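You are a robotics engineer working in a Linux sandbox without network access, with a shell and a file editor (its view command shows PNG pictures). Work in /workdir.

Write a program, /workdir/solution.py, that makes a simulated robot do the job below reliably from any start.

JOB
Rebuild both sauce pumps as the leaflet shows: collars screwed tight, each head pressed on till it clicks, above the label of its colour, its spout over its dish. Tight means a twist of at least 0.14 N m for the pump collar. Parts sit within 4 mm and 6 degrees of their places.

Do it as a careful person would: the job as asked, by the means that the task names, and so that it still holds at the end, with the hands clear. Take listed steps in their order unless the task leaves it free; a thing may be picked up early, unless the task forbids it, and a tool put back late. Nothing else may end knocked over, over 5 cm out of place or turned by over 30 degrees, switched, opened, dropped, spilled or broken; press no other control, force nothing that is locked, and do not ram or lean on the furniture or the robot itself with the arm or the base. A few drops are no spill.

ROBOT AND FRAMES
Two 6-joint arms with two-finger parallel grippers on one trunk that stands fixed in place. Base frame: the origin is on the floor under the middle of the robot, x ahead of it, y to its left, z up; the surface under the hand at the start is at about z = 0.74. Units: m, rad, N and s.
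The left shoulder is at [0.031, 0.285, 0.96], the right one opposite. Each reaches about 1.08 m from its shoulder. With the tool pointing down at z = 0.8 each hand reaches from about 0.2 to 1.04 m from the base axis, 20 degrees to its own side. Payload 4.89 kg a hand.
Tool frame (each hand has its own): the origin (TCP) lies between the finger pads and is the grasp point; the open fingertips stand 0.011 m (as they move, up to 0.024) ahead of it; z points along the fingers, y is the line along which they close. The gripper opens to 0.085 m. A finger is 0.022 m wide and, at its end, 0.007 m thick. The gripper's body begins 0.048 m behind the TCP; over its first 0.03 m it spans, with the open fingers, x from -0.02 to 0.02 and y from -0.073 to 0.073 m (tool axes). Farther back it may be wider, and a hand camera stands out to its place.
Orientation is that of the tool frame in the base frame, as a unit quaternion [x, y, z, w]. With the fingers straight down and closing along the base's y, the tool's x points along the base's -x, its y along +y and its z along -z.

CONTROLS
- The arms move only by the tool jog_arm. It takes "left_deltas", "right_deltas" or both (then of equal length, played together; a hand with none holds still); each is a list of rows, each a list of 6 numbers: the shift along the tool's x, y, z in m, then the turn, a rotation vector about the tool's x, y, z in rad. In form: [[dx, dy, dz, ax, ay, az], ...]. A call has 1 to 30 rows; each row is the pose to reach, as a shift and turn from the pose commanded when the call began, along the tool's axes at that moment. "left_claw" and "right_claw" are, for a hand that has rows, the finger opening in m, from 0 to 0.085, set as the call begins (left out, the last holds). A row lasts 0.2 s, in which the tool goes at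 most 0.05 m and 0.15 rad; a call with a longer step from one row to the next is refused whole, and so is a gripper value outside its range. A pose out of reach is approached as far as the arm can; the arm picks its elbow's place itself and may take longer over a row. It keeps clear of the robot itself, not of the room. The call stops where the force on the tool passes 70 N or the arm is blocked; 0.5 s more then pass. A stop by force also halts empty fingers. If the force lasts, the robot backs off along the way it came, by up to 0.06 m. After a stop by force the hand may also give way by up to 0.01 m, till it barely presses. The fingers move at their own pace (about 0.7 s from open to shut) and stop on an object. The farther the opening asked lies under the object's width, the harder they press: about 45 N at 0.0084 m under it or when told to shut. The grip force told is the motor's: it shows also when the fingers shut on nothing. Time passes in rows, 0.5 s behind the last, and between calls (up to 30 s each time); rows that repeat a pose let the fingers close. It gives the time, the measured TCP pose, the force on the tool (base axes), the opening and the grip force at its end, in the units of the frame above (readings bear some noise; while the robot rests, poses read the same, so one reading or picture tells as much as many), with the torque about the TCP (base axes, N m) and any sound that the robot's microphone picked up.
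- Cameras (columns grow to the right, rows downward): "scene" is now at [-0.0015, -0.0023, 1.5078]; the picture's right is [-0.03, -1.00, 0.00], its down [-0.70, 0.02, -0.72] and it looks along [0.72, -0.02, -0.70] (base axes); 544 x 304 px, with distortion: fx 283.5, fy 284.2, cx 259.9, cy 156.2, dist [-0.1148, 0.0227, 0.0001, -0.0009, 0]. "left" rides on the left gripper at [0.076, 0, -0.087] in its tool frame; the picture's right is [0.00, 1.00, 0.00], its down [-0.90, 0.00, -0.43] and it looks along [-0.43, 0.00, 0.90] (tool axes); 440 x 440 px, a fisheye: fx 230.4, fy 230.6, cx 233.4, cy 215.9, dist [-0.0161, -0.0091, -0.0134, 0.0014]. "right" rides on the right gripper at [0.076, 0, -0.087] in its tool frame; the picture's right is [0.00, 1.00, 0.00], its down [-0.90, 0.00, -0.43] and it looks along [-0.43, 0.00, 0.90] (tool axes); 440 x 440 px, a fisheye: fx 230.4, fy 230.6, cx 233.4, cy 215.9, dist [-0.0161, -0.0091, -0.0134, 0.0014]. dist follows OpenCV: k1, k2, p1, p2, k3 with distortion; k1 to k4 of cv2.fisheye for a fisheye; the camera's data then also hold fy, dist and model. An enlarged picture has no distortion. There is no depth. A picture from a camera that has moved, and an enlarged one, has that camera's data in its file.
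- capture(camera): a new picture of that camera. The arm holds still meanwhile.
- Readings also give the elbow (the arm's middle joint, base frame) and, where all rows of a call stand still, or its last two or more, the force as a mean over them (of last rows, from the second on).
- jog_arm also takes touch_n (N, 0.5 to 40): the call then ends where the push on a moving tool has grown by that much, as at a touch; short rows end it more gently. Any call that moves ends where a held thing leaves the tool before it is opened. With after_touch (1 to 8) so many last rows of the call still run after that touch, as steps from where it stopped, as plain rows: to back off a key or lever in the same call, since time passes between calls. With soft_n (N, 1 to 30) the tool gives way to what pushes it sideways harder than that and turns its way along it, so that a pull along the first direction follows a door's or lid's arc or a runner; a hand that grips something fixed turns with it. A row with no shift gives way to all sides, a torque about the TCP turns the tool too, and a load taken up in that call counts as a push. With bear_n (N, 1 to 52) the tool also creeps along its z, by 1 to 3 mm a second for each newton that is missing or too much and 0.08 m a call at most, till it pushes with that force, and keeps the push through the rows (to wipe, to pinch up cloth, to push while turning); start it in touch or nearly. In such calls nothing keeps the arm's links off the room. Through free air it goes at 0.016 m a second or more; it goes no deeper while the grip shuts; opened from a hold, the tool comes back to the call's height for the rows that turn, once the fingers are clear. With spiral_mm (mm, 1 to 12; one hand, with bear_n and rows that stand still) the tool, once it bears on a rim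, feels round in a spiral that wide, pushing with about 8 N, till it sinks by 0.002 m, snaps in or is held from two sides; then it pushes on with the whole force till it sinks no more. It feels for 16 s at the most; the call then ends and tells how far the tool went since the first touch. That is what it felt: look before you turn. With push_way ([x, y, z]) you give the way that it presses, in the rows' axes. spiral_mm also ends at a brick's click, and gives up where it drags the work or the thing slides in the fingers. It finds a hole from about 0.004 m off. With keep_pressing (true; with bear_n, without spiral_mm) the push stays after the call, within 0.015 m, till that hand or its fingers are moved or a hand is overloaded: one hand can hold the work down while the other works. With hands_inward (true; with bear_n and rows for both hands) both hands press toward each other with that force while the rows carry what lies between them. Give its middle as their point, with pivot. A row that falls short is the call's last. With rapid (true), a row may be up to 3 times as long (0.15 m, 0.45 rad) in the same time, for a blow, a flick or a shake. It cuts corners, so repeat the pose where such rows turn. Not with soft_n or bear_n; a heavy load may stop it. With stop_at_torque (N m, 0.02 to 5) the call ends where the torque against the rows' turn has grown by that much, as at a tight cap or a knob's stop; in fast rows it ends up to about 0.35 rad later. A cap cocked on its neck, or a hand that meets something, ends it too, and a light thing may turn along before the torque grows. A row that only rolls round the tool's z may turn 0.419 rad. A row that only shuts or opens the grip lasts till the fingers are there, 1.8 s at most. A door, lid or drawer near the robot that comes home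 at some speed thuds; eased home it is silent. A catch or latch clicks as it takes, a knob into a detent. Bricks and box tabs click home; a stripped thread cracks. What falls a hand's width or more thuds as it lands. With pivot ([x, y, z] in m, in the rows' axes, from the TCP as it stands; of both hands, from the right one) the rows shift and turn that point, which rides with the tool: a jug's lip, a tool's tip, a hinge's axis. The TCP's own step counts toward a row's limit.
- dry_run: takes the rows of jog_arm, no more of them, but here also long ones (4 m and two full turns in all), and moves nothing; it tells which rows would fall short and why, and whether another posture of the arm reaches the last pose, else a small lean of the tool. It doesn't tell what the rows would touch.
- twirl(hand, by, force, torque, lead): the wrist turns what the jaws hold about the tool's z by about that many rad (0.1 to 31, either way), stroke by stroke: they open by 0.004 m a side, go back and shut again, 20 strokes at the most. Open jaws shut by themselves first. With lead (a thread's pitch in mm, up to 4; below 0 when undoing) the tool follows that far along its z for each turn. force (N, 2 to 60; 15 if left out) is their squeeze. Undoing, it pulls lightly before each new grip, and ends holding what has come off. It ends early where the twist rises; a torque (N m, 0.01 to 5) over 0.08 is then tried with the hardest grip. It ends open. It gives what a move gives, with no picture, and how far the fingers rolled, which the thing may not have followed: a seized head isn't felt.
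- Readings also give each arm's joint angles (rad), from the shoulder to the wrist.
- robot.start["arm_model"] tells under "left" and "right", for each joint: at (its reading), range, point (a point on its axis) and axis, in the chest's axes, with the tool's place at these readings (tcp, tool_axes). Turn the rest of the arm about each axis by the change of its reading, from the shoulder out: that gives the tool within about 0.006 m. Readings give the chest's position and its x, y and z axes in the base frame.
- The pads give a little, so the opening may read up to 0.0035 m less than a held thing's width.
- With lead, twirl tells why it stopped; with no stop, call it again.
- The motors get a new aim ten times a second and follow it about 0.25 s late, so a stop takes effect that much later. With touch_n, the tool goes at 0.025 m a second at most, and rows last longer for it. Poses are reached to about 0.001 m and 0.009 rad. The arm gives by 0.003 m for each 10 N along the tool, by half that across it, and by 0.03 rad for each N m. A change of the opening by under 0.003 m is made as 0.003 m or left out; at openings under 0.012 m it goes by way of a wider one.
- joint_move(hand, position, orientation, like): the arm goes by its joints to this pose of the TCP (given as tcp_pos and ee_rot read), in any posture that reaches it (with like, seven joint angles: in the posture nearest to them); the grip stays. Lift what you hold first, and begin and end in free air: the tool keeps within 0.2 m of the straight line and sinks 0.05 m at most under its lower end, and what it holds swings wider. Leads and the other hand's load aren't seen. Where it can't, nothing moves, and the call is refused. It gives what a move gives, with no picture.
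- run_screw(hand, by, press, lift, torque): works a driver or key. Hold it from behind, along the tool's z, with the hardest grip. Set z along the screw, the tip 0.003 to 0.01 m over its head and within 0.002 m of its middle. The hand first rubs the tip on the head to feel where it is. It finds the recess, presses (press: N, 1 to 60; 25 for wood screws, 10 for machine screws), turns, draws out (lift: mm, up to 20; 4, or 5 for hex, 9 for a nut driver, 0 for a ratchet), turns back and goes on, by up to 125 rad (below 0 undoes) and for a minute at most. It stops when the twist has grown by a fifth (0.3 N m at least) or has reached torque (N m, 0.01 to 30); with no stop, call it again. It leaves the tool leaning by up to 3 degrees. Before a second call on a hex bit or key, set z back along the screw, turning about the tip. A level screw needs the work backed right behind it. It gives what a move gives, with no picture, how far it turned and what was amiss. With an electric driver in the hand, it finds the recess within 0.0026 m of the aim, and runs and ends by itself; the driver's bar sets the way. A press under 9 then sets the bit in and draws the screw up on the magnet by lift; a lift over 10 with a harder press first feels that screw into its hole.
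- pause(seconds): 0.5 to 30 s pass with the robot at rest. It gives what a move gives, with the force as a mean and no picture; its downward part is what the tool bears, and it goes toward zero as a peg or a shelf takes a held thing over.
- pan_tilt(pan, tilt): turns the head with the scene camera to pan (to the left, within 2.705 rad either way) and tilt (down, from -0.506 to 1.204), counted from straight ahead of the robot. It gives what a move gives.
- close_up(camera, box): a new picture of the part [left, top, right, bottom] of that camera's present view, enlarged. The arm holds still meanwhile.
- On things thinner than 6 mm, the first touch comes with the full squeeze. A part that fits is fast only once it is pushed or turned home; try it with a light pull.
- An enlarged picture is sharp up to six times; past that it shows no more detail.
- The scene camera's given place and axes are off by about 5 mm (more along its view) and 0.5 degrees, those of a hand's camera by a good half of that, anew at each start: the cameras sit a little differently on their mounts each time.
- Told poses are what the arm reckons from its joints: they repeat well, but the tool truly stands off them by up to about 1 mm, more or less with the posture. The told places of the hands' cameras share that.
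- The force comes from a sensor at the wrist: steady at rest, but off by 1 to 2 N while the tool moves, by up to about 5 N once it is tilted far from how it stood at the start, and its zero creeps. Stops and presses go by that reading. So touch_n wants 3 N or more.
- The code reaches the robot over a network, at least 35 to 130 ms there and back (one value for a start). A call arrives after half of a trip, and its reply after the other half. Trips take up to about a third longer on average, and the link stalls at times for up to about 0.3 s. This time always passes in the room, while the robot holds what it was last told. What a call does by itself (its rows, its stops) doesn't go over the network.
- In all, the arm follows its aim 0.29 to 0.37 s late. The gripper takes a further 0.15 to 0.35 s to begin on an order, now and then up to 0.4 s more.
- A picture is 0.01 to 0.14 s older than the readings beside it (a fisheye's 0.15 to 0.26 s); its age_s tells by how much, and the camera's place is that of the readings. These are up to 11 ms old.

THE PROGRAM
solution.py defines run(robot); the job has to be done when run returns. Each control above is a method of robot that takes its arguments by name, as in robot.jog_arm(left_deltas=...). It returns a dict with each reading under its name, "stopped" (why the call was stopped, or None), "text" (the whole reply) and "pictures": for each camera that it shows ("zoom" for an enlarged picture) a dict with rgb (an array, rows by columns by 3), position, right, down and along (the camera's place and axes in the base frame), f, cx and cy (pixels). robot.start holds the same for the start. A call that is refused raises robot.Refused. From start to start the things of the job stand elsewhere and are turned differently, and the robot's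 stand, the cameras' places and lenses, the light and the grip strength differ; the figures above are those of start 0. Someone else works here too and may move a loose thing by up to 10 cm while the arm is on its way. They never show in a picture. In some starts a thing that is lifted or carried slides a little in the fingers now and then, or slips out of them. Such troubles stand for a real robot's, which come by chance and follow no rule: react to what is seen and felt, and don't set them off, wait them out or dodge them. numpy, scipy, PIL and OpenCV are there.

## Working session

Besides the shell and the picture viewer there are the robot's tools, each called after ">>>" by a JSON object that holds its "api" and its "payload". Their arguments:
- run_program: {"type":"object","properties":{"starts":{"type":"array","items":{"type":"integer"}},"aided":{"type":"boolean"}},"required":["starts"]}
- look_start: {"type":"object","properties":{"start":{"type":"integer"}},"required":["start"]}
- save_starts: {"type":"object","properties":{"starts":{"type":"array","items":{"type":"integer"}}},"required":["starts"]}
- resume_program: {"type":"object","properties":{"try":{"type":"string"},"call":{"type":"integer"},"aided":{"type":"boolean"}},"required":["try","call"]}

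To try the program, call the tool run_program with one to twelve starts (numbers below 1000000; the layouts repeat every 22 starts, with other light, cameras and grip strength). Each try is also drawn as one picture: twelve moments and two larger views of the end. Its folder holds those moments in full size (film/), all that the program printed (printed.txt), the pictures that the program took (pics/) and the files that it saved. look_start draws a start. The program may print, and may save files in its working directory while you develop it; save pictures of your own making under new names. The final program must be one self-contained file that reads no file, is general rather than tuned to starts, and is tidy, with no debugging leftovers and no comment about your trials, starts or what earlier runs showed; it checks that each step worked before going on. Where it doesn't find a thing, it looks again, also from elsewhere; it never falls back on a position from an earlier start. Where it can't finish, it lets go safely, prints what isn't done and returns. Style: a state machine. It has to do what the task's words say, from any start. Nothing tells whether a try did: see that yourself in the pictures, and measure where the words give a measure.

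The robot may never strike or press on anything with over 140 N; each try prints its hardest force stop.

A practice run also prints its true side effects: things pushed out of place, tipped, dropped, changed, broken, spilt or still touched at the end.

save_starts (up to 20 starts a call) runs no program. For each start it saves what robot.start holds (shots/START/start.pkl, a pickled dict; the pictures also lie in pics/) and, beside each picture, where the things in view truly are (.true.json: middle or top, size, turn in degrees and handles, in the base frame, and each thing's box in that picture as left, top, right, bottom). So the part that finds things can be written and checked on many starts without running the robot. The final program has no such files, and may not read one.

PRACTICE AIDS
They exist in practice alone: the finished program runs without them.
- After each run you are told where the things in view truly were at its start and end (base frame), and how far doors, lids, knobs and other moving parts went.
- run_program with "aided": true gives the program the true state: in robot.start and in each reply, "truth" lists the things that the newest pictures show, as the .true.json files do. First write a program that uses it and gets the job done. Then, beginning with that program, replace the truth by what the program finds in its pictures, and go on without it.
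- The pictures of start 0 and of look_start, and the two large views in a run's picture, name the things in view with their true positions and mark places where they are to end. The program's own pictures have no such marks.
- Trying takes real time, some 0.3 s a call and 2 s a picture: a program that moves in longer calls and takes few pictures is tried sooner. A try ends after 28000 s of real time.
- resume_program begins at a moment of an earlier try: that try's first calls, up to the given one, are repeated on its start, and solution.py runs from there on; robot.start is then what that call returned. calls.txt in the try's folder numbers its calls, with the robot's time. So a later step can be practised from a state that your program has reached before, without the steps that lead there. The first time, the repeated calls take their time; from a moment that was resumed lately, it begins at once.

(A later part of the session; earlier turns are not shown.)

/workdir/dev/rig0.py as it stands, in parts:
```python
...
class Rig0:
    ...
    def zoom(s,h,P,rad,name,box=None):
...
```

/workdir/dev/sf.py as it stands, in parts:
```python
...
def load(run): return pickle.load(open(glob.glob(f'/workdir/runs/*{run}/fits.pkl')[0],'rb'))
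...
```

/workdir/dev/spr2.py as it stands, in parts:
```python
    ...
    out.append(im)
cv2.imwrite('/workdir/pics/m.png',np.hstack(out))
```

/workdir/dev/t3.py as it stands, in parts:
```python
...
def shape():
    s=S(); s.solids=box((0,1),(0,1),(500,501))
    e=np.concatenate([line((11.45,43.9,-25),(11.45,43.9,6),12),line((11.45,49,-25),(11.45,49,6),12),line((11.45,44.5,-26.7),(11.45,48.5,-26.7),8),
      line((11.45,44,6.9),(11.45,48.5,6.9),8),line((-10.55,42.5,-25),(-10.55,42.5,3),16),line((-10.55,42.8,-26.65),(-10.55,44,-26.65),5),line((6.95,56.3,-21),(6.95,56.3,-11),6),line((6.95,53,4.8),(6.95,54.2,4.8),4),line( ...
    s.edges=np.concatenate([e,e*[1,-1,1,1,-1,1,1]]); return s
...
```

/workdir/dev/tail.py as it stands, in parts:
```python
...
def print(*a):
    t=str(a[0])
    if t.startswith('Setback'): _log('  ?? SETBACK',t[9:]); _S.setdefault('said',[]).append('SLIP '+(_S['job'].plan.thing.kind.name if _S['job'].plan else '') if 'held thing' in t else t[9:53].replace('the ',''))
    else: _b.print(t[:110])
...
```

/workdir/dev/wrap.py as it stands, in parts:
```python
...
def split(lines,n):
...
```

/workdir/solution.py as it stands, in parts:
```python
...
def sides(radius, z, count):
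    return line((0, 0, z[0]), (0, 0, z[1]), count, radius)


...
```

```bash
cd /workdir && ls runs/026_start21 runs/026_start21/film | head -40; ls runs/026_start21/pics | wc -l; head -c 600 runs/026_start21/calls.txt; cat runs/026_start21/printed.txt; df -h /workdir | tail -1
```

```text
runs/026_start21:
calls.txt
film
film.png
pics
printed.txt
solution.py

runs/026_start21/film:
00_0s.png
01_41s.png
02_75s.png
03_102s.png
04_145s.png
05_229s.png
06_292s.png
07_424s.png
08_528s.png
09_701s.png
10_1025s.png
11_1084s.png
380
1 1.5 s jog_arm
2 1.5 s close_up
3 1.6 s close_up
4 1.6 s close_up
5 1.7 s close_up
6 3.3 s jog_arm
7 3.3 s close_up
8 3.3 s close_up
9 3.4 s close_up
10 3.5 s close_up
11 4.7 s jog_arm
12 4.7 s close_up
13 4.8 s close_up
14 6.4 s jog_arm
15 6.5 s close_up
16 6.5 s close_up
17 8.1 s jog_arm
18 8.1 s close_up
19 8.2 s close_up
20 9.8 s jog_arm
21 9.8 s close_up
22 9.9 s close_up
23 11.3 s jog_arm
24 11.4 s close_up
25 11.5 s close_up
26 13.1 s jog_arm
27 13.1 s close_up
28 13.2 s close_up
29 14.6 s jog_arm
30 14.7 s close_up
31 14.7 s close_up
32 16.3 s jog_arm
33 16.4 s close_up
34 16.4 s closSetback: there is no way to fit the collar of the right pump.
Both pumps are rebuilt.
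/dev/vda        252G   14G   68G  17% /
```

View /workdir/runs/026_start21/film.png

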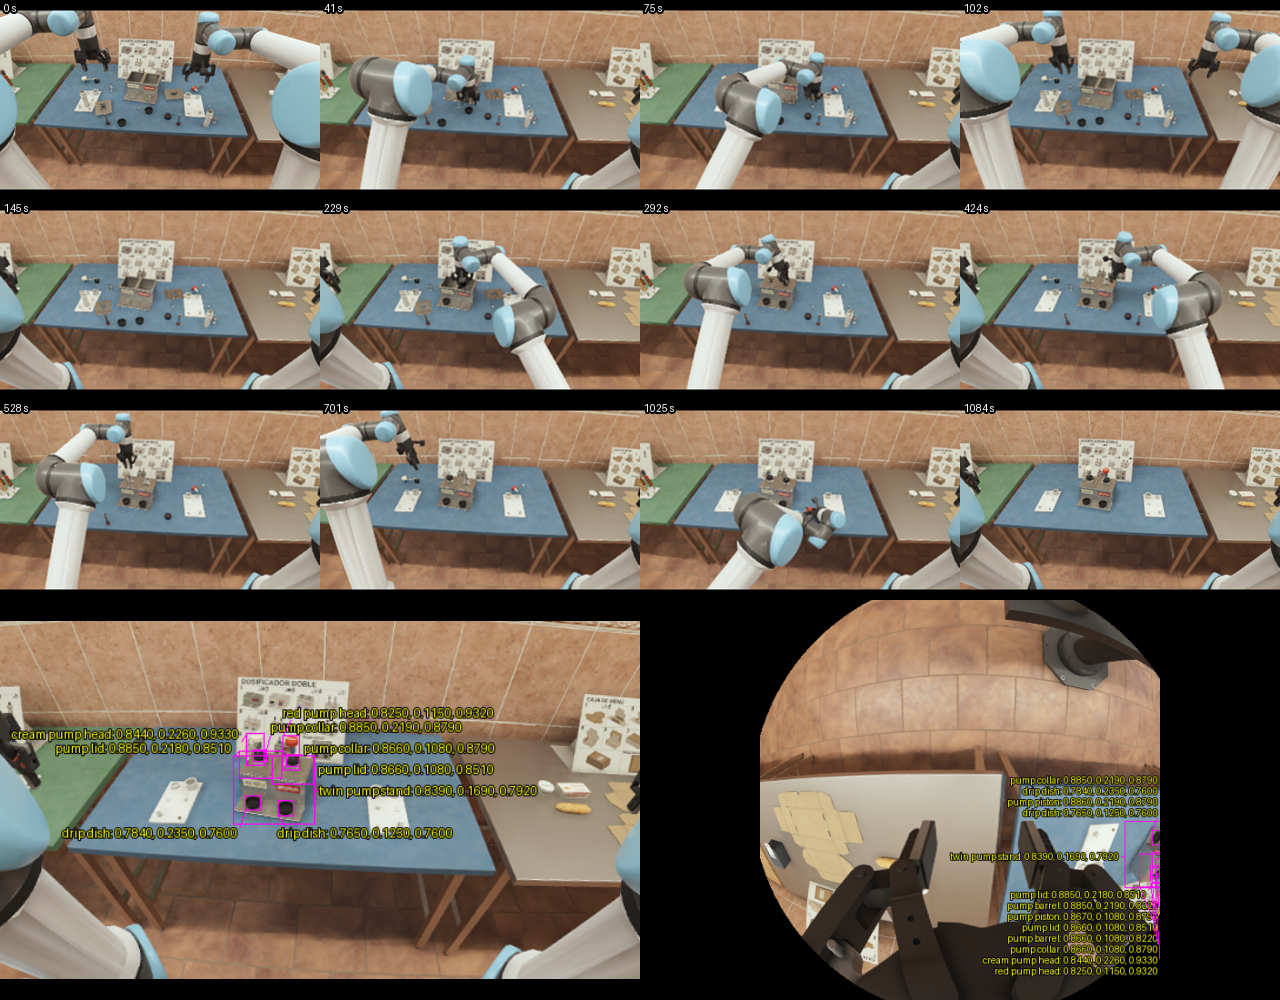

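```bash
cd /workdir && cat > dev/endcheck.py <<'E'
"""endcheck.py FILE: lines 'start | S x y yaw | L x y z yaw ...' (mm, deg) -> worst offsets from the seats"""
import sys,math,numpy as np
SEAT={'D':(-66.5,760,0),'L':(36,851,180),'B':(36,822,90),'V':(36,775,0),'Z':(36,810,0),'P':(36,879,0),'C':(36,879,0),'R':(-6,933,360),'A':(-6,933,360)}
for line in open(sys.argv[1]):
    name,*items=line.split('|'); _,sx,sy,sa=items[0].split(); sx,sy,sa=float(sx),float(sy),float(sa); c,s=math.cos(math.radians(sa)),math.sin(math.radians(sa))
    worst=(0,'');turn=(0,'');sides={}
    for it in items[1:]:
        k,x,y,z,*a=it.split(); dx,dy=float(x)-sx,float(y)-sy; u,v=c*dx+s*dy,-s*dx+c*dy
        side={'R':1,'A':-1}.get(k,1 if u>0 else -1); sides.setdefault(k,[]).append(side)
        worst=max(worst,(math.dist((u,v,float(z)),(56*side,*SEAT[k][:2])),k))
        if SEAT[k][2]: p=SEAT[k][2]; turn=max(turn,(abs((float(a[0])-sa+p/2)%p-p/2),k))
    print(name,'worst offset %.1f mm (%s), worst turn %.0f deg (%s)'%(*worst,*turn),'doubled!' if any(len(set(v))<len(v) for v in sides.values()) else '','listed',''.join(k*len(v) for k,v in sides.items()))
E
cat > /tmp/e026.txt <<'E'
20|S 801 -113 85|L 770 -54 851 -97|B 770 -55 822 84|Z 772 -55 810|P 771 -55 879|D 872 -63 760|L 760 -166 851 -97|B 760 -165 822 174|V 760 -165 775|Z 759 -164 810|P 760 -164 879|D 862 -175 760|C 770 -55 879|A 803 -168 931 84|C 760 -165 879|R 813 -58 933 85
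21|S 839 169 -99|L 885 218 851 -101|B 885 219 822 -12|Z 867 108 810|P 867 108 879|D 765 125 760|L 866 108 851 79|B 866 108 822 -99|V 866 108 775|Z 886 219 810|P 886 219 879|D 784 235 760|C 866 108 879|A 844 226 933 -99|C 885 219 879|R 825 115 932 -99
92|S 796 105 -75|L 817 169 851 104|B 846 62 822 -165|V 817 169 775|Z 817 170 810|P 818 169 879|D 748 33 760|L 846 61 851 -76|B 817 169 822 -76|V 847 62 775|Z 847 61 810|P 846 62 879|D 718 142 760|C 817 169 879|A 777 158 932 -75|C 846 62 879
93|S 810 18 -95|L 851 70 851 84|B 851 71 822 84|Z 851 71 810|P 841 -41 879|D 749 79 760|L 841 -41 851 -96|B 841 -41 822 -97|Z 842 -41 810|P 852 70 879|D 738 -33 760|C 851 71 879|A 810 74 933 -95|C 841 -41 879|R 799 -37 933 -95
94|S 799 32 -94|L 840 85 851 84|B 840 86 822 -8|V 831 -27 775|Z 831 -26 810|P 840 86 879|D 737 93 760|L 831 -26 851 84|B 831 -27 822 -6|V 841 86 775|Z 840 85 810|P 831 -26 879|D 728 -17 760|C 840 86 879|A 798 89 933 -94|C 831 -27 879
95|S 808 -7 -89|L 844 49 851 -90|B 844 50 822 -91|Z 844 -61 810|P 844 50 879|D 742 -64 760|L 845 -63 851 -90|B 845 -62 822 -92|Z 844 49 810|P 845 -61 879|D 742 49 760|C 844 50 879|A 802 48 933 -89|C 845 -62 879|R 803 -62 933 -89
96|S 790 82 -83|L 819 143 851 96|B 819 143 822 7|Z 818 143 810|P 818 143 879|D 731 18 760|L 833 32 851 96|B 833 31 822 -175|V 833 30 775|Z 833 32 810|P 833 31 879|D 717 130 760|C 819 143 879|A 777 138 933 -84|C 833 31 879|R 792 25 932 -82
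97|S 820 140 90|L 784 84 851 89|B 784 83 822 1|Z 784 83 810|P 784 83 879|D 886 85 760|L 783 195 851 -91|B 783 194 822 0|V 783 195 775|Z 784 195 810|P 783 194 879|D 886 196 760|C 784 83 879|A 826 83 933 90|C 783 194 879|R 825 194 933 90
E
python dev/endcheck.py /tmp/e026.txt; md5sum solution.py
```

```text
20 worst offset 2.6 mm (A), worst turn 2 deg (L)  listed LLBBZZPPDDVCCAR
21 worst offset 2.7 mm (Z), worst turn 3 deg (B)  listed LLBBZZPPDDVCCAR
92 worst offset 2.5 mm (V), worst turn 1 deg (L)  listed LLBBVVZZPPDDCCA
93 worst offset 1.4 mm (P), worst turn 2 deg (B)  listed LLBBZZPPDDCCAR
94 worst offset 2.3 mm (D), worst turn 4 deg (B)  listed LLBBVVZZPPDDCCA
95 worst offset 1.9 mm (D), worst turn 3 deg (B)  listed LLBBZZPPDDCCAR
96 worst offset 1.7 mm (R), worst turn 2 deg (B)  listed LLBBZZPPDDVCCAR
97 worst offset 2.2 mm (R), worst turn 1 deg (L)  listed LLBBZZPPDDVCCAR
1821a9e5b9286bc39a7e467a0f8a8f7f  solution.py
```

>>> {"api": "run_program", "payload": {"starts": [98,99,100,101,102,103,104,105]}}

```text
start 98: the program ran to its end; ended at 1024 s after 445 calls; force stops 0; side effects: none; picture: runs/027_start98/film.png
truly, at the start (base frame, m): twin pump stand middle [0.898, -0.009, 0.792], turned 95.0 degrees; pump lid middle [0.884, 0.189, 0.753], turned -84.0 degrees; pump barrel middle [0.844, 0.499, 0.801], turned 51.0 degrees; valve ball middle [0.623, 0.29, 0.748], turned 156.0 degrees; pump spring middle [0.985, 0.334, 0.765], turned -74.0 degrees; pump piston middle [0.804, 0.248, 0.749], turned -39.0 degrees; drip dish middle [0.706, 0.179, 0.748], turned -73.0 degrees; pump lid middle [0.945, -0.212, 0.753], turned -94.0 degrees; pump barrel middle [0.673, -0.465, 0.801], turned -158.0 degrees; pump spring middle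 [0.784, -0.468, 0.765], turned -18.0 degrees; pump piston middle [0.936, -0.336, 0.785], turned 55.0 degrees; drip dish middle [0.674, -0.131, 0.748], turned 26.0 degrees; pump collar middle [0.667, -0.027, 0.748], turned 52.0 degrees; cream pump head middle [0.686, 0.405, 0.771], turned -167.0 degrees; pump collar middle [0.641, -0.256, 0.748], turned -176.0 degrees; red pump head middle [0.656, -0.357, 0.765], turned 67.0 degrees
truly, at the end (base frame, m): twin pump stand middle [0.796, -0.009, 0.792], turned 95.0 degrees; pump lid middle [0.764, -0.067, 0.851], turned 94.0 degrees; pump barrel middle [0.755, 0.043, 0.822], turned 3.0 degrees; pump spring middle [0.755, 0.044, 0.81], turned -76.0 degrees; pump piston middle [0.755, 0.044, 0.879], turned -17.0 degrees; drip dish middle [0.858, 0.052, 0.76], turned -54.0 degrees; pump lid middle [0.755, 0.044, 0.851], turned -86.0 degrees; pump barrel middle [0.765, -0.067, 0.822], turned -176.0 degrees; pump spring middle [0.764, -0.067, 0.81], turned -36.0 degrees; pump piston middle [0.764, -0.068, 0.879], turned 73.0 degrees; drip dish middle [0.867, -0.059, 0.76], turned -149.0 degrees; pump collar middle [0.755, 0.043, 0.879], turned -157.0 degrees; cream pump head middle [0.806, -0.064, 0.933], turned 95.0 degrees; pump collar middle [0.765, -0.067, 0.879], turned -23.0 degrees; red pump head middle [0.796, 0.047, 0.933], turned 95.0 degrees
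Setback: the dish is not in the fingers.
Both pumps are rebuilt.

start 99: the program ran to its end; ended at 937 s after 394 calls; force stops 0; side effects: none; picture: runs/027_start99/film.png
truly, at the start (base frame, m): twin pump stand middle [0.833, -0.1, 0.792], turned -90.0 degrees; pump lid middle [0.924, 0.098, 0.753], turned 82.0 degrees; pump barrel middle [1.032, 0.205, 0.801], turned -54.0 degrees; pump spring middle [0.944, 0.311, 0.765], turned -15.0 degrees; pump piston middle [0.723, 0.15, 0.784], turned 150.0 degrees; drip dish middle [0.654, 0.016, 0.748], turned 141.0 degrees; pump lid middle [0.822, -0.296, 0.753], turned -82.0 degrees; pump barrel middle [0.675, -0.376, 0.801], turned 88.0 degrees; valve ball middle [0.721, -0.29, 0.748], turned -60.0 degrees; pump spring middle [0.882, -0.544, 0.751], turned -173.0 degrees; pump piston middle [0.618, -0.384, 0.785], turned 164.0 degrees; drip dish middle [0.636, 0.115, 0.748], turned -4.0 degrees; pump collar middle [0.741, 0.356, 0.748], turned -72.0 degrees; cream pump head middle [0.746, 0.357, 0.766], turned 155.0 degrees; pump collar middle [0.664, -0.313, 0.748], turned -59.0 degrees; red pump head middle [0.604, -0.199, 0.763], turned -167.0 degrees
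truly, at the end (base frame, m): twin pump stand middle [0.806, -0.111, 0.792], turned -89.0 degrees; pump lid middle [0.843, -0.166, 0.851], turned 90.0 degrees; pump barrel middle [0.842, -0.055, 0.822], turned 0.0 degrees; pump spring middle [0.842, -0.055, 0.81], turned -59.0 degrees; pump piston middle [0.842, -0.166, 0.879], turned 150.0 degrees; drip dish middle [0.741, -0.167, 0.76], turned 111.0 degrees; pump lid middle [0.841, -0.054, 0.851], turned -90.0 degrees; pump barrel middle [0.843, -0.166, 0.822], turned 90.0 degrees; valve ball middle [0.842, -0.166, 0.775], turned -36.0 degrees; pump spring middle [0.842, -0.166, 0.81], turned 61.0 degrees; pump piston middle [0.842, -0.055, 0.879], turned -165.0 degrees; drip dish middle [0.739, -0.056, 0.76], turned -169.0 degrees; pump collar middle [0.842, -0.055, 0.879], turned 16.0 degrees; cream pump head middle [0.8, -0.055, 0.932], turned -89.0 degrees; pump collar middle [0.843, -0.166, 0.879], turned 124.0 degrees; red pump head middle [0.8, -0.166, 0.932], turned -89.0 degrees
Setback: the lid is not where it was.
Both pumps are rebuilt.

start 100: the program ran to its end; ended at 901 s after 362 calls; force stops 0; side effects: none; picture: runs/027_start100/film.png
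truly, at the start (base frame, m): twin pump stand middle [0.884, -0.075, 0.792], turned 4.0 degrees; pump lid middle [0.977, 0.13, 0.753], turned 13.0 degrees; pump barrel middle [0.69, 0.196, 0.801], turned -165.0 degrees; pump spring middle [0.874, 0.103, 0.765], turned 156.0 degrees; pump piston middle [0.931, 0.415, 0.784], turned -40.0 degrees; drip dish middle [0.703, -0.142, 0.748], turned -20.0 degrees; pump lid middle [0.918, -0.298, 0.753], turned -24.0 degrees; pump barrel middle [0.819, -0.439, 0.809], turned -74.0 degrees; valve ball middle [0.888, -0.458, 0.756], turned -36.0 degrees; pump spring middle [1.118, -0.393, 0.765], turned 22.0 degrees; pump piston middle [0.799, -0.605, 0.785], turned -13.0 degrees; drip dish middle [0.791, 0.113, 0.748], turned 131.0 degrees; pump collar middle [0.705, 0.093, 0.748], turned 9.0 degrees; cream pump head middle [0.743, 0.275, 0.765], turned 90.0 degrees; pump collar middle [0.728, -0.566, 0.748], turned 1.0 degrees; red pump head middle [0.74, -0.3, 0.763], turned -136.0 degrees
truly, at the end (base frame, m): twin pump stand middle [0.793, -0.096, 0.792], turned 5.0 degrees; pump lid middle [0.846, -0.055, 0.851], turned 3.0 degrees; pump barrel middle [0.734, -0.064, 0.822], turned 93.0 degrees; pump spring middle [0.733, -0.063, 0.81], turned 156.0 degrees; pump piston middle [0.734, -0.064, 0.879], turned -52.0 degrees; drip dish middle [0.743, -0.166, 0.76], turned -105.0 degrees; pump lid middle [0.734, -0.064, 0.851], turned 3.0 degrees; pump barrel middle [0.845, -0.055, 0.822], turned 3.0 degrees; valve ball middle [0.846, -0.054, 0.775], turned -40.0 degrees; pump piston middle [0.846, -0.055, 0.879], turned 14.0 degrees; drip dish middle [0.854, -0.157, 0.76], turned -151.0 degrees; pump collar middle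 [0.845, -0.055, 0.879], turned -148.0 degrees; cream pump head middle [0.736, -0.105, 0.934], turned 3.0 degrees; pump collar middle [0.734, -0.064, 0.879], turned 156.0 degrees; red pump head middle [0.848, -0.097, 0.933], turned 3.0 degrees
Both pumps are rebuilt.

start 101: the program ran to its end; ended at 937 s after 383 calls; force stops 0; side effects: none; picture: runs/027_start101/film.png
truly, at the start (base frame, m): twin pump stand middle [0.907, 0.087, 0.792], turned 95.0 degrees; pump lid middle [0.968, 0.368, 0.753], turned -165.0 degrees; pump barrel middle [0.743, 0.566, 0.801], turned 148.0 degrees; valve ball middle [0.629, 0.191, 0.748], turned -18.0 degrees; pump spring middle [0.759, 0.466, 0.773], turned 108.0 degrees; pump piston middle [0.662, 0.295, 0.784], turned 144.0 degrees; drip dish middle [0.803, -0.11, 0.748], turned 172.0 degrees; pump lid middle [0.75, -0.464, 0.753], turned -111.0 degrees; pump barrel middle [0.743, 0.006, 0.801], turned -149.0 degrees; valve ball middle [0.675, -0.216, 0.748], turned -2.0 degrees; pump spring middle [0.747, -0.216, 0.751], turned -8.0 degrees; pump piston middle [0.887, -0.128, 0.784], turned 151.0 degrees; drip dish middle [0.683, -0.157, 0.748], turned 93.0 degrees; pump collar middle [0.729, 0.203, 0.748], turned -173.0 degrees; cream pump head middle [0.881, 0.254, 0.763], turned -87.0 degrees; pump collar middle [0.671, 0.063, 0.748], turned 47.0 degrees
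truly, at the end (base frame, m): twin pump stand middle [0.809, 0.118, 0.792], turned 95.0 degrees; pump lid middle [0.767, 0.171, 0.851], turned 94.0 degrees; pump barrel middle [0.767, 0.172, 0.822], turned 94.0 degrees; valve ball middle [0.778, 0.06, 0.775], turned 5.0 degrees; pump spring middle [0.777, 0.059, 0.81], turned 75.0 degrees; pump piston middle [0.778, 0.059, 0.879], turned 134.0 degrees; drip dish middle [0.88, 0.069, 0.76], turned -152.0 degrees; pump lid middle [0.778, 0.059, 0.851], turned -86.0 degrees; pump barrel middle [0.778, 0.059, 0.822], turned 94.0 degrees; valve ball middle [0.767, 0.172, 0.775], turned 17.0 degrees; pump spring middle [0.766, 0.172, 0.81], turned -54.0 degrees; pump piston middle [0.767, 0.172, 0.879], turned 170.0 degrees; drip dish middle [0.869, 0.18, 0.76], turned 99.0 degrees; pump collar middle [0.778, 0.059, 0.879], turned -79.0 degrees; cream pump head middle [0.82, 0.064, 0.933], turned 96.0 degrees; pump collar middle [0.767, 0.172, 0.879], turned -145.0 degrees
Both pumps are rebuilt.

start 102: the program ran to its end; ended at 817 s after 340 calls; force stops 0; side effects: none; picture: runs/027_start102/film.png
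truly, at the start (base frame, m): twin pump stand middle [0.9, -0.143, 0.792], turned 20.0 degrees; pump lid middle [0.826, 0.086, 0.753], turned -90.0 degrees; pump barrel middle [0.755, 0.299, 0.801], turned -164.0 degrees; valve ball middle [0.682, 0.066, 0.748], turned -39.0 degrees; pump spring middle [0.639, 0.121, 0.765], turned -11.0 degrees; pump piston middle [0.604, 0.214, 0.784], turned -179.0 degrees; drip dish middle [0.65, -0.075, 0.748], turned -138.0 degrees; pump lid middle [0.838, -0.366, 0.753], turned -76.0 degrees; pump barrel middle [1.04, -0.476, 0.801], turned -93.0 degrees; pump spring middle [0.717, -0.271, 0.765], turned -114.0 degrees; pump piston middle [1.031, -0.414, 0.785], turned -117.0 degrees; drip dish middle [0.694, -0.198, 0.748], turned -170.0 degrees; pump collar middle [0.687, 0.307, 0.748], turned 37.0 degrees; cream pump head middle [0.953, 0.308, 0.763], turned 125.0 degrees; pump collar middle [0.64, -0.37, 0.748], turned 45.0 degrees; red pump head middle [0.629, -0.581, 0.763], turned 7.0 degrees
truly, at the end (base frame, m): twin pump stand middle [0.829, -0.164, 0.792], turned 20.0 degrees; pump lid middle [0.869, -0.11, 0.851], turned -161.0 degrees; pump barrel middle [0.764, -0.148, 0.822], turned 108.0 degrees; pump spring middle [0.765, -0.148, 0.81], turned -80.0 degrees; pump piston middle [0.764, -0.149, 0.879], turned -172.0 degrees; drip dish middle [0.904, -0.207, 0.76], turned -58.0 degrees; pump lid middle [0.764, -0.148, 0.851], turned -161.0 degrees; pump barrel middle [0.87, -0.11, 0.822], turned 18.0 degrees; pump spring middle [0.87, -0.109, 0.81], turned -111.0 degrees; pump piston middle [0.87, -0.11, 0.879], turned -116.0 degrees; drip dish middle [0.798, -0.245, 0.76], turned 74.0 degrees; pump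 collar middle [0.87, -0.11, 0.879], turned 175.0 degrees; cream pump head middle [0.779, -0.188, 0.933], turned 20.0 degrees; pump collar middle [0.764, -0.148, 0.879], turned -178.0 degrees; red pump head middle [0.886, -0.149, 0.932], turned 20.0 degrees
Both pumps are rebuilt.

start 103: the program ran to its end; ended at 896 s after 360 calls; force stops 0; side effects: none; picture: runs/027_start103/film.png
truly, at the start (base frame, m): twin pump stand middle [0.867, 0.005, 0.792], turned -9.0 degrees; pump lid middle [0.895, 0.529, 0.753], turned -40.0 degrees; pump barrel middle [0.964, 0.196, 0.801], turned -58.0 degrees; pump spring middle [0.972, 0.25, 0.765], turned 159.0 degrees; pump piston middle [0.845, 0.162, 0.784], turned 16.0 degrees; drip dish middle [0.638, 0.125, 0.748], turned 45.0 degrees; pump lid middle [0.802, -0.211, 0.753], turned -96.0 degrees; pump barrel middle [0.804, -0.35, 0.809], turned -56.0 degrees; valve ball middle [0.622, -0.262, 0.748], turned 24.0 degrees; pump spring middle [0.648, -0.399, 0.751], turned 89.0 degrees; pump piston middle [1.06, -0.231, 0.784], turned -81.0 degrees; drip dish middle [0.684, -0.235, 0.748], turned 17.0 degrees; pump collar middle [0.751, 0.476, 0.748], turned 92.0 degrees; cream pump head middle [0.777, 0.303, 0.771], turned 34.0 degrees; pump collar middle [0.627, 0.021, 0.748], turned -112.0 degrees; red pump head middle [0.674, -0.119, 0.763], turned 175.0 degrees
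truly, at the end (base frame, m): twin pump stand middle [0.785, 0.035, 0.792], turned -9.0 degrees; pump lid middle [0.846, 0.061, 0.851], turned 169.0 degrees; pump barrel middle [0.846, 0.062, 0.822], turned -101.0 degrees; pump spring middle [0.845, 0.061, 0.81], turned 90.0 degrees; pump piston middle [0.737, 0.08, 0.879], turned 112.0 degrees; drip dish middle [0.719, -0.022, 0.76], turned 141.0 degrees; pump lid middle [0.736, 0.08, 0.851], turned 169.0 degrees; pump barrel middle [0.737, 0.08, 0.822], turned -10.0 degrees; valve ball middle [0.736, 0.08, 0.775], turned -12.0 degrees; pump spring middle [0.736, 0.08, 0.81], turned -22.0 degrees; pump piston middle [0.846, 0.062, 0.879], turned -59.0 degrees; drip dish middle [0.829, -0.04, 0.76], turned -82.0 degrees; pump collar middle [0.737, 0.08, 0.879], turned -24.0 degrees; cream pump head middle [0.73, 0.039, 0.933], turned -10.0 degrees; pump collar middle [0.846, 0.062, 0.879], turned 105.0 degrees; red pump head middle [0.84, 0.02, 0.932], turned -9.0 degrees
Both pumps are rebuilt.

start 104: the program ran to its end; ended at 883 s after 366 calls; force stops 0; side effects: none; picture: runs/027_start104/film.png
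truly, at the start (base frame, m): twin pump stand middle [0.916, -0.083, 0.792], turned 171.0 degrees; pump lid middle [0.902, 0.115, 0.753], turned -92.0 degrees; pump barrel middle [0.676, 0.17, 0.801], turned -35.0 degrees; valve ball middle [0.688, 0.295, 0.748], turned 87.0 degrees; pump spring middle [0.771, 0.232, 0.773], turned 8.0 degrees; pump piston middle [0.827, 0.258, 0.792], turned 157.0 degrees; drip dish middle [0.732, -0.1, 0.748], turned 71.0 degrees; pump lid middle [0.934, -0.306, 0.753], turned 41.0 degrees; pump barrel middle [0.721, -0.427, 0.801], turned 145.0 degrees; valve ball middle [0.805, -0.233, 0.748], turned -87.0 degrees; pump spring middle [0.852, -0.593, 0.765], turned 177.0 degrees; pump piston middle [0.742, -0.585, 0.784], turned -35.0 degrees; drip dish middle [0.783, 0.1, 0.748], turned 35.0 degrees; pump collar middle [1.087, 0.212, 0.748], turned 104.0 degrees; cream pump head middle [0.722, 0.364, 0.763], turned -93.0 degrees; pump collar middle [0.688, -0.294, 0.748], turned -149.0 degrees
truly, at the end (base frame, m): twin pump stand middle [0.787, -0.082, 0.792], turned 170.0 degrees; pump lid middle [0.725, -0.108, 0.851], turned 169.0 degrees; pump barrel middle [0.836, -0.128, 0.822], turned -12.0 degrees; valve ball middle [0.727, -0.109, 0.775], turned 15.0 degrees; pump spring middle [0.726, -0.109, 0.81], turned 69.0 degrees; pump piston middle [0.726, -0.108, 0.879], turned 134.0 degrees; drip dish middle [0.853, -0.027, 0.76], turned -44.0 degrees; pump lid middle [0.836, -0.128, 0.851], turned -11.0 degrees; pump barrel middle [0.726, -0.109, 0.822], turned 169.0 degrees; valve ball middle [0.836, -0.128, 0.775], turned -159.0 degrees; pump spring middle [0.835, -0.128, 0.81], turned -170.0 degrees; pump piston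 middle [0.835, -0.128, 0.879], turned -33.0 degrees; drip dish middle [0.742, -0.008, 0.76], turned 116.0 degrees; pump collar middle [0.726, -0.109, 0.879], turned -147.0 degrees; cream pump head middle [0.843, -0.087, 0.933], turned 170.0 degrees; pump collar middle [0.836, -0.128, 0.879], turned 154.0 degrees
Both pumps are rebuilt.

start 105: the program ran to its end; ended at 827 s after 348 calls; force stops 0; side effects: none; picture: runs/027_start105/film.png
truly, at the start (base frame, m): twin pump stand middle [0.852, -0.044, 0.792], turned -93.0 degrees; pump lid middle [0.998, 0.359, 0.753], turned 162.0 degrees; pump barrel middle [0.817, 0.19, 0.801], turned -62.0 degrees; valve ball middle [0.798, 0.4, 0.748], turned -135.0 degrees; pump spring middle [0.829, 0.246, 0.773], turned -65.0 degrees; pump piston middle [0.901, 0.173, 0.784], turned 163.0 degrees; drip dish middle [0.677, -0.021, 0.748], turned -128.0 degrees; pump lid middle [0.832, -0.259, 0.753], turned -90.0 degrees; pump barrel middle [0.961, -0.34, 0.801], turned -113.0 degrees; valve ball middle [0.654, -0.434, 0.748], turned -39.0 degrees; pump spring middle [0.819, -0.347, 0.773], turned -23.0 degrees; pump piston middle [0.68, -0.13, 0.785], turned -30.0 degrees; drip dish middle [0.664, 0.089, 0.748], turned -164.0 degrees; pump collar middle [0.691, 0.209, 0.748], turned -149.0 degrees; cream pump head middle [0.703, 0.35, 0.765], turned 23.0 degrees; pump collar middle [0.943, -0.257, 0.748], turned 135.0 degrees
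truly, at the end (base frame, m): twin pump stand middle [0.806, 0.025, 0.792], turned -95.0 degrees; pump lid middle [0.848, 0.078, 0.851], turned 84.0 degrees; pump barrel middle [0.848, 0.079, 0.822], turned -96.0 degrees; pump spring middle [0.848, 0.08, 0.81], turned -34.0 degrees; pump piston middle [0.839, -0.033, 0.879], turned -143.0 degrees; drip dish middle [0.736, -0.025, 0.76], turned -28.0 degrees; pump lid middle [0.839, -0.033, 0.851], turned -96.0 degrees; pump barrel middle [0.839, -0.033, 0.822], turned -96.0 degrees; valve ball middle [0.838, -0.033, 0.775], turned -1.0 degrees; pump spring middle [0.839, -0.034, 0.81], turned -8.0 degrees; pump piston middle [0.848, 0.079, 0.879], turned -21.0 degrees; drip dish middle [0.745, 0.086, 0.76], turned -4.0 degrees; pump collar middle [0.848, 0.079, 0.879], turned 25.0 degrees; cream pump head middle [0.806, 0.083, 0.933], turned -95.0 degrees; pump collar middle [0.839, -0.033, 0.879], turned 39.0 degrees; red pump head middle [0.797, -0.03, 0.932], turned -94.0 degrees
Both pumps are rebuilt.
```

```bash
cd /workdir && cat > /tmp/e027.txt <<'E'
98|S 796 -9 95|L 764 -67 851 94|B 755 43 822 3|Z 755 44 810|P 755 44 879|D 858 52 760|L 755 44 851 -86|B 765 -67 822 -176|Z 764 -67 810|P 764 -68 879|D 867 -59 760|C 755 43 879|A 806 -64 933 95|C 765 -67 879|R 796 47 933 95
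99|S 806 -111 -89|L 843 -166 851 90|B 842 -55 822 0|Z 842 -55 810|P 842 -166 879|D 741 -167 760|L 841 -54 851 -90|B 843 -166 822 90|V 842 -166 775|Z 842 -166 810|P 842 -55 879|D 739 -56 760|C 842 -55 879|A 800 -55 932 -89|C 843 -166 879|R 800 -166 932 -89
100|S 793 -96 5|L 846 -55 851 3|B 734 -64 822 93|Z 733 -63 810|P 734 -64 879|D 743 -166 760|L 734 -64 851 3|B 845 -55 822 3|V 846 -54 775|P 846 -55 879|D 854 -157 760|C 845 -55 879|A 736 -105 934 3|C 734 -64 879|R 848 -97 933 3
101|S 809 118 95|L 767 171 851 94|B 767 172 822 94|V 778 60 775|Z 777 59 810|P 778 59 879|D 880 69 760|L 778 59 851 -86|B 778 59 822 94|V 767 172 775|Z 766 172 810|P 767 172 879|D 869 180 760|C 778 59 879|A 820 64 933 96|C 767 172 879
102|S 829 -164 20|L 869 -110 851 -161|B 764 -148 822 108|Z 765 -148 810|P 764 -149 879|D 904 -207 760|L 764 -148 851 -161|B 870 -110 822 18|Z 870 -109 810|P 870 -110 879|D 798 -245 760|C 870 -110 879|A 779 -188 933 20|C 764 -148 879|R 886 -149 932 20
103|S 785 35 -9|L 846 61 851 169|B 846 62 822 -101|Z 845 61 810|P 737 80 879|D 719 -22 760|L 736 80 851 169|B 737 80 822 -10|V 736 80 775|Z 736 80 810|P 846 62 879|D 829 -40 760|C 737 80 879|A 730 39 933 -10|C 846 62 879|R 840 20 932 -9
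104|S 787 -82 170|L 725 -108 851 169|B 836 -128 822 -12|V 727 -109 775|Z 726 -109 810|P 726 -108 879|D 853 -27 760|L 836 -128 851 -11|B 726 -109 822 169|V 836 -128 775|Z 835 -128 810|P 835 -128 879|D 742 -8 760|C 726 -109 879|A 843 -87 933 170|C 836 -128 879
105|S 806 25 -95|L 848 78 851 84|B 848 79 822 -96|Z 848 80 810|P 839 -33 879|D 736 -25 760|L 839 -33 851 -96|B 839 -33 822 -96|V 838 -33 775|Z 839 -34 810|P 848 79 879|D 745 86 760|C 848 79 879|A 806 83 933 -95|C 839 -33 879|R 797 -30 932 -94
E
python dev/endcheck.py /tmp/e027.txt
python - <<'E'
import glob,cv2,numpy as np
ims=[]
for d in sorted(glob.glob('/workdir/runs/02[67]_start*'),key=lambda d:int(d.split('start')[1])):
    im=cv2.imread(sorted(glob.glob(d+'/film/*'))[-1]); h,w=im.shape[:2]
    c=cv2.resize(im[int(h*.12):int(h*.78),int(w*.2):int(w*.76)],(440,290),interpolation=cv2.INTER_CUBIC); cv2.putText(c,d.split('start')[1],(4,20),0,.7,(0,255,255),2); ims.append(c)
print(im.shape)
cv2.imwrite('/workdir/pics/m.png',np.vstack([np.hstack(ims[i:i+4]) for i in range(0,16,4)]))
E
ls runs/027_start98/pics | head -4; cat runs/027_start98/pics/$(ls runs/027_start98/pics | grep json | sed -n 60p) | head -c 600
```

```text
98 worst offset 1.4 mm (Z), worst turn 2 deg (B)  listed LLBBZZPPDDCCAR
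99 worst offset 1.8 mm (R), worst turn 1 deg (L)  listed LLBBZZPPDDVCCAR
100 worst offset 2.7 mm (A), worst turn 2 deg (R)  listed LLBBZPPDDVCCAR
101 worst offset 2.6 mm (Z), worst turn 1 deg (L)  listed LLBBVVZZPPDDCCA
102 worst offset 2.9 mm (R), worst turn 2 deg (B)  listed LLBBZZPPDDCCAR
103 worst offset 1.8 mm (P), worst turn 2 deg (L)  listed LLBBZZPPDDVCCAR
104 worst offset 1.9 mm (V), worst turn 2 deg (B)  listed LLBBVVZZPPDDCCA
105 worst offset 2.7 mm (Z), worst turn 1 deg (R)  listed LLBBZZPPDDVCCAR
(400, 640, 3)
000_left.json
000_left.png
000_right.json
000_right.png
{"position": [0.744, 0.1068, 1.122], "right": [-0.002, 1.0, 0.0026], "down": [0.7115, -0.0004, 0.7027], "along": [0.7027, 0.0032, -0.7115], "f": 428.3, "cx": 220.4, "cy": 367.5, "age_s": 0.196}
```

View /workdir/pics/m.png

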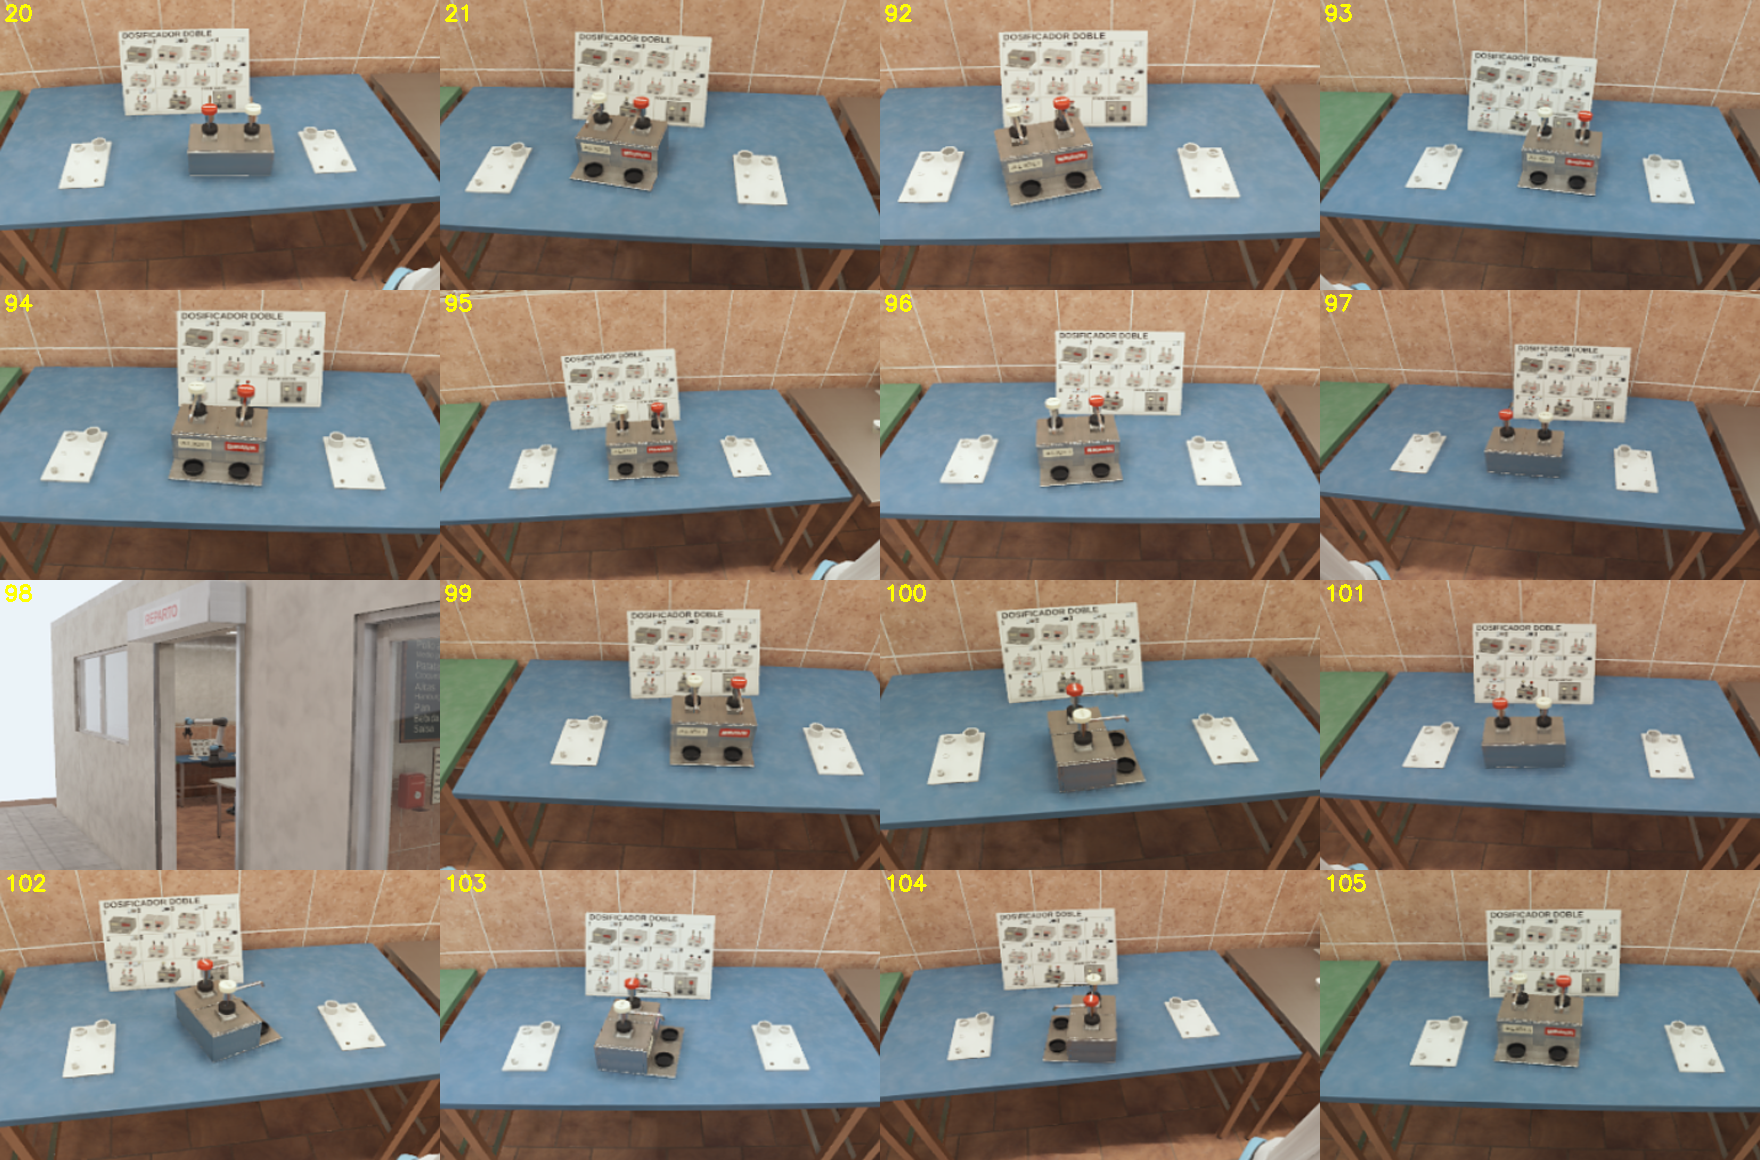

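```bash
cd /workdir && cat > dev/bores.py <<'E'
"""bores.py GLOB: the program's own views down the barrels, one row pair per run"""
import glob,cv2,json,sys,numpy as np
rows=[]
for d in sorted(glob.glob('/workdir/runs/'+sys.argv[1]),key=lambda d:int(d.split('start')[1])):
    ims=[]
    for j in sorted(glob.glob(d+'/pics/*.json')):
        c=json.load(open(j))
        if abs(c['position'][2]-1.013)<.004 and c['f']>900:
            im=cv2.imread(j[:-4]+'png'); ims.append(cv2.resize(im[70:370,70:370],(130,130),interpolation=cv2.INTER_AREA))
    n=len(ims); ims=(ims+[np.zeros((130,130,3),np.uint8)]*4)[:4]; r=np.hstack(ims); cv2.putText(r,'%s (%d)'%(d.split('start')[1],n),(2,14),0,.5,(0,255,255),2); rows.append(r)
rows+=[rows[0]*0]*(-len(rows)%3)
cv2.imwrite('/workdir/pics/m.png',np.vstack([np.hstack(rows[i:i+3]) for i in range(0,len(rows),3)]))
E
python dev/bores.py '02[67]_start*'; python - <<'E'
import cv2,numpy as np,glob
ims=[]
for s in (92,94,101,104):
    im=cv2.imread(glob.glob(f'/workdir/runs/02[67]_start{s}/film.png')[0]); c=im[640:860,0:640].copy(); cv2.putText(c,str(s),(4,20),0,.7,(0,255,255),2); ims.append(c)
p=sorted(glob.glob('/workdir/runs/027_start98/pics/*zoom.png')); last=[cv2.resize(cv2.imread(f),(320,320)) for f in p[-4:]]
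cv2.imwrite('/workdir/pics/m2.png',np.vstack([np.hstack(ims[:2]),np.hstack(ims[2:]),np.hstack(last)]))
E
```

```text
(no output)
```

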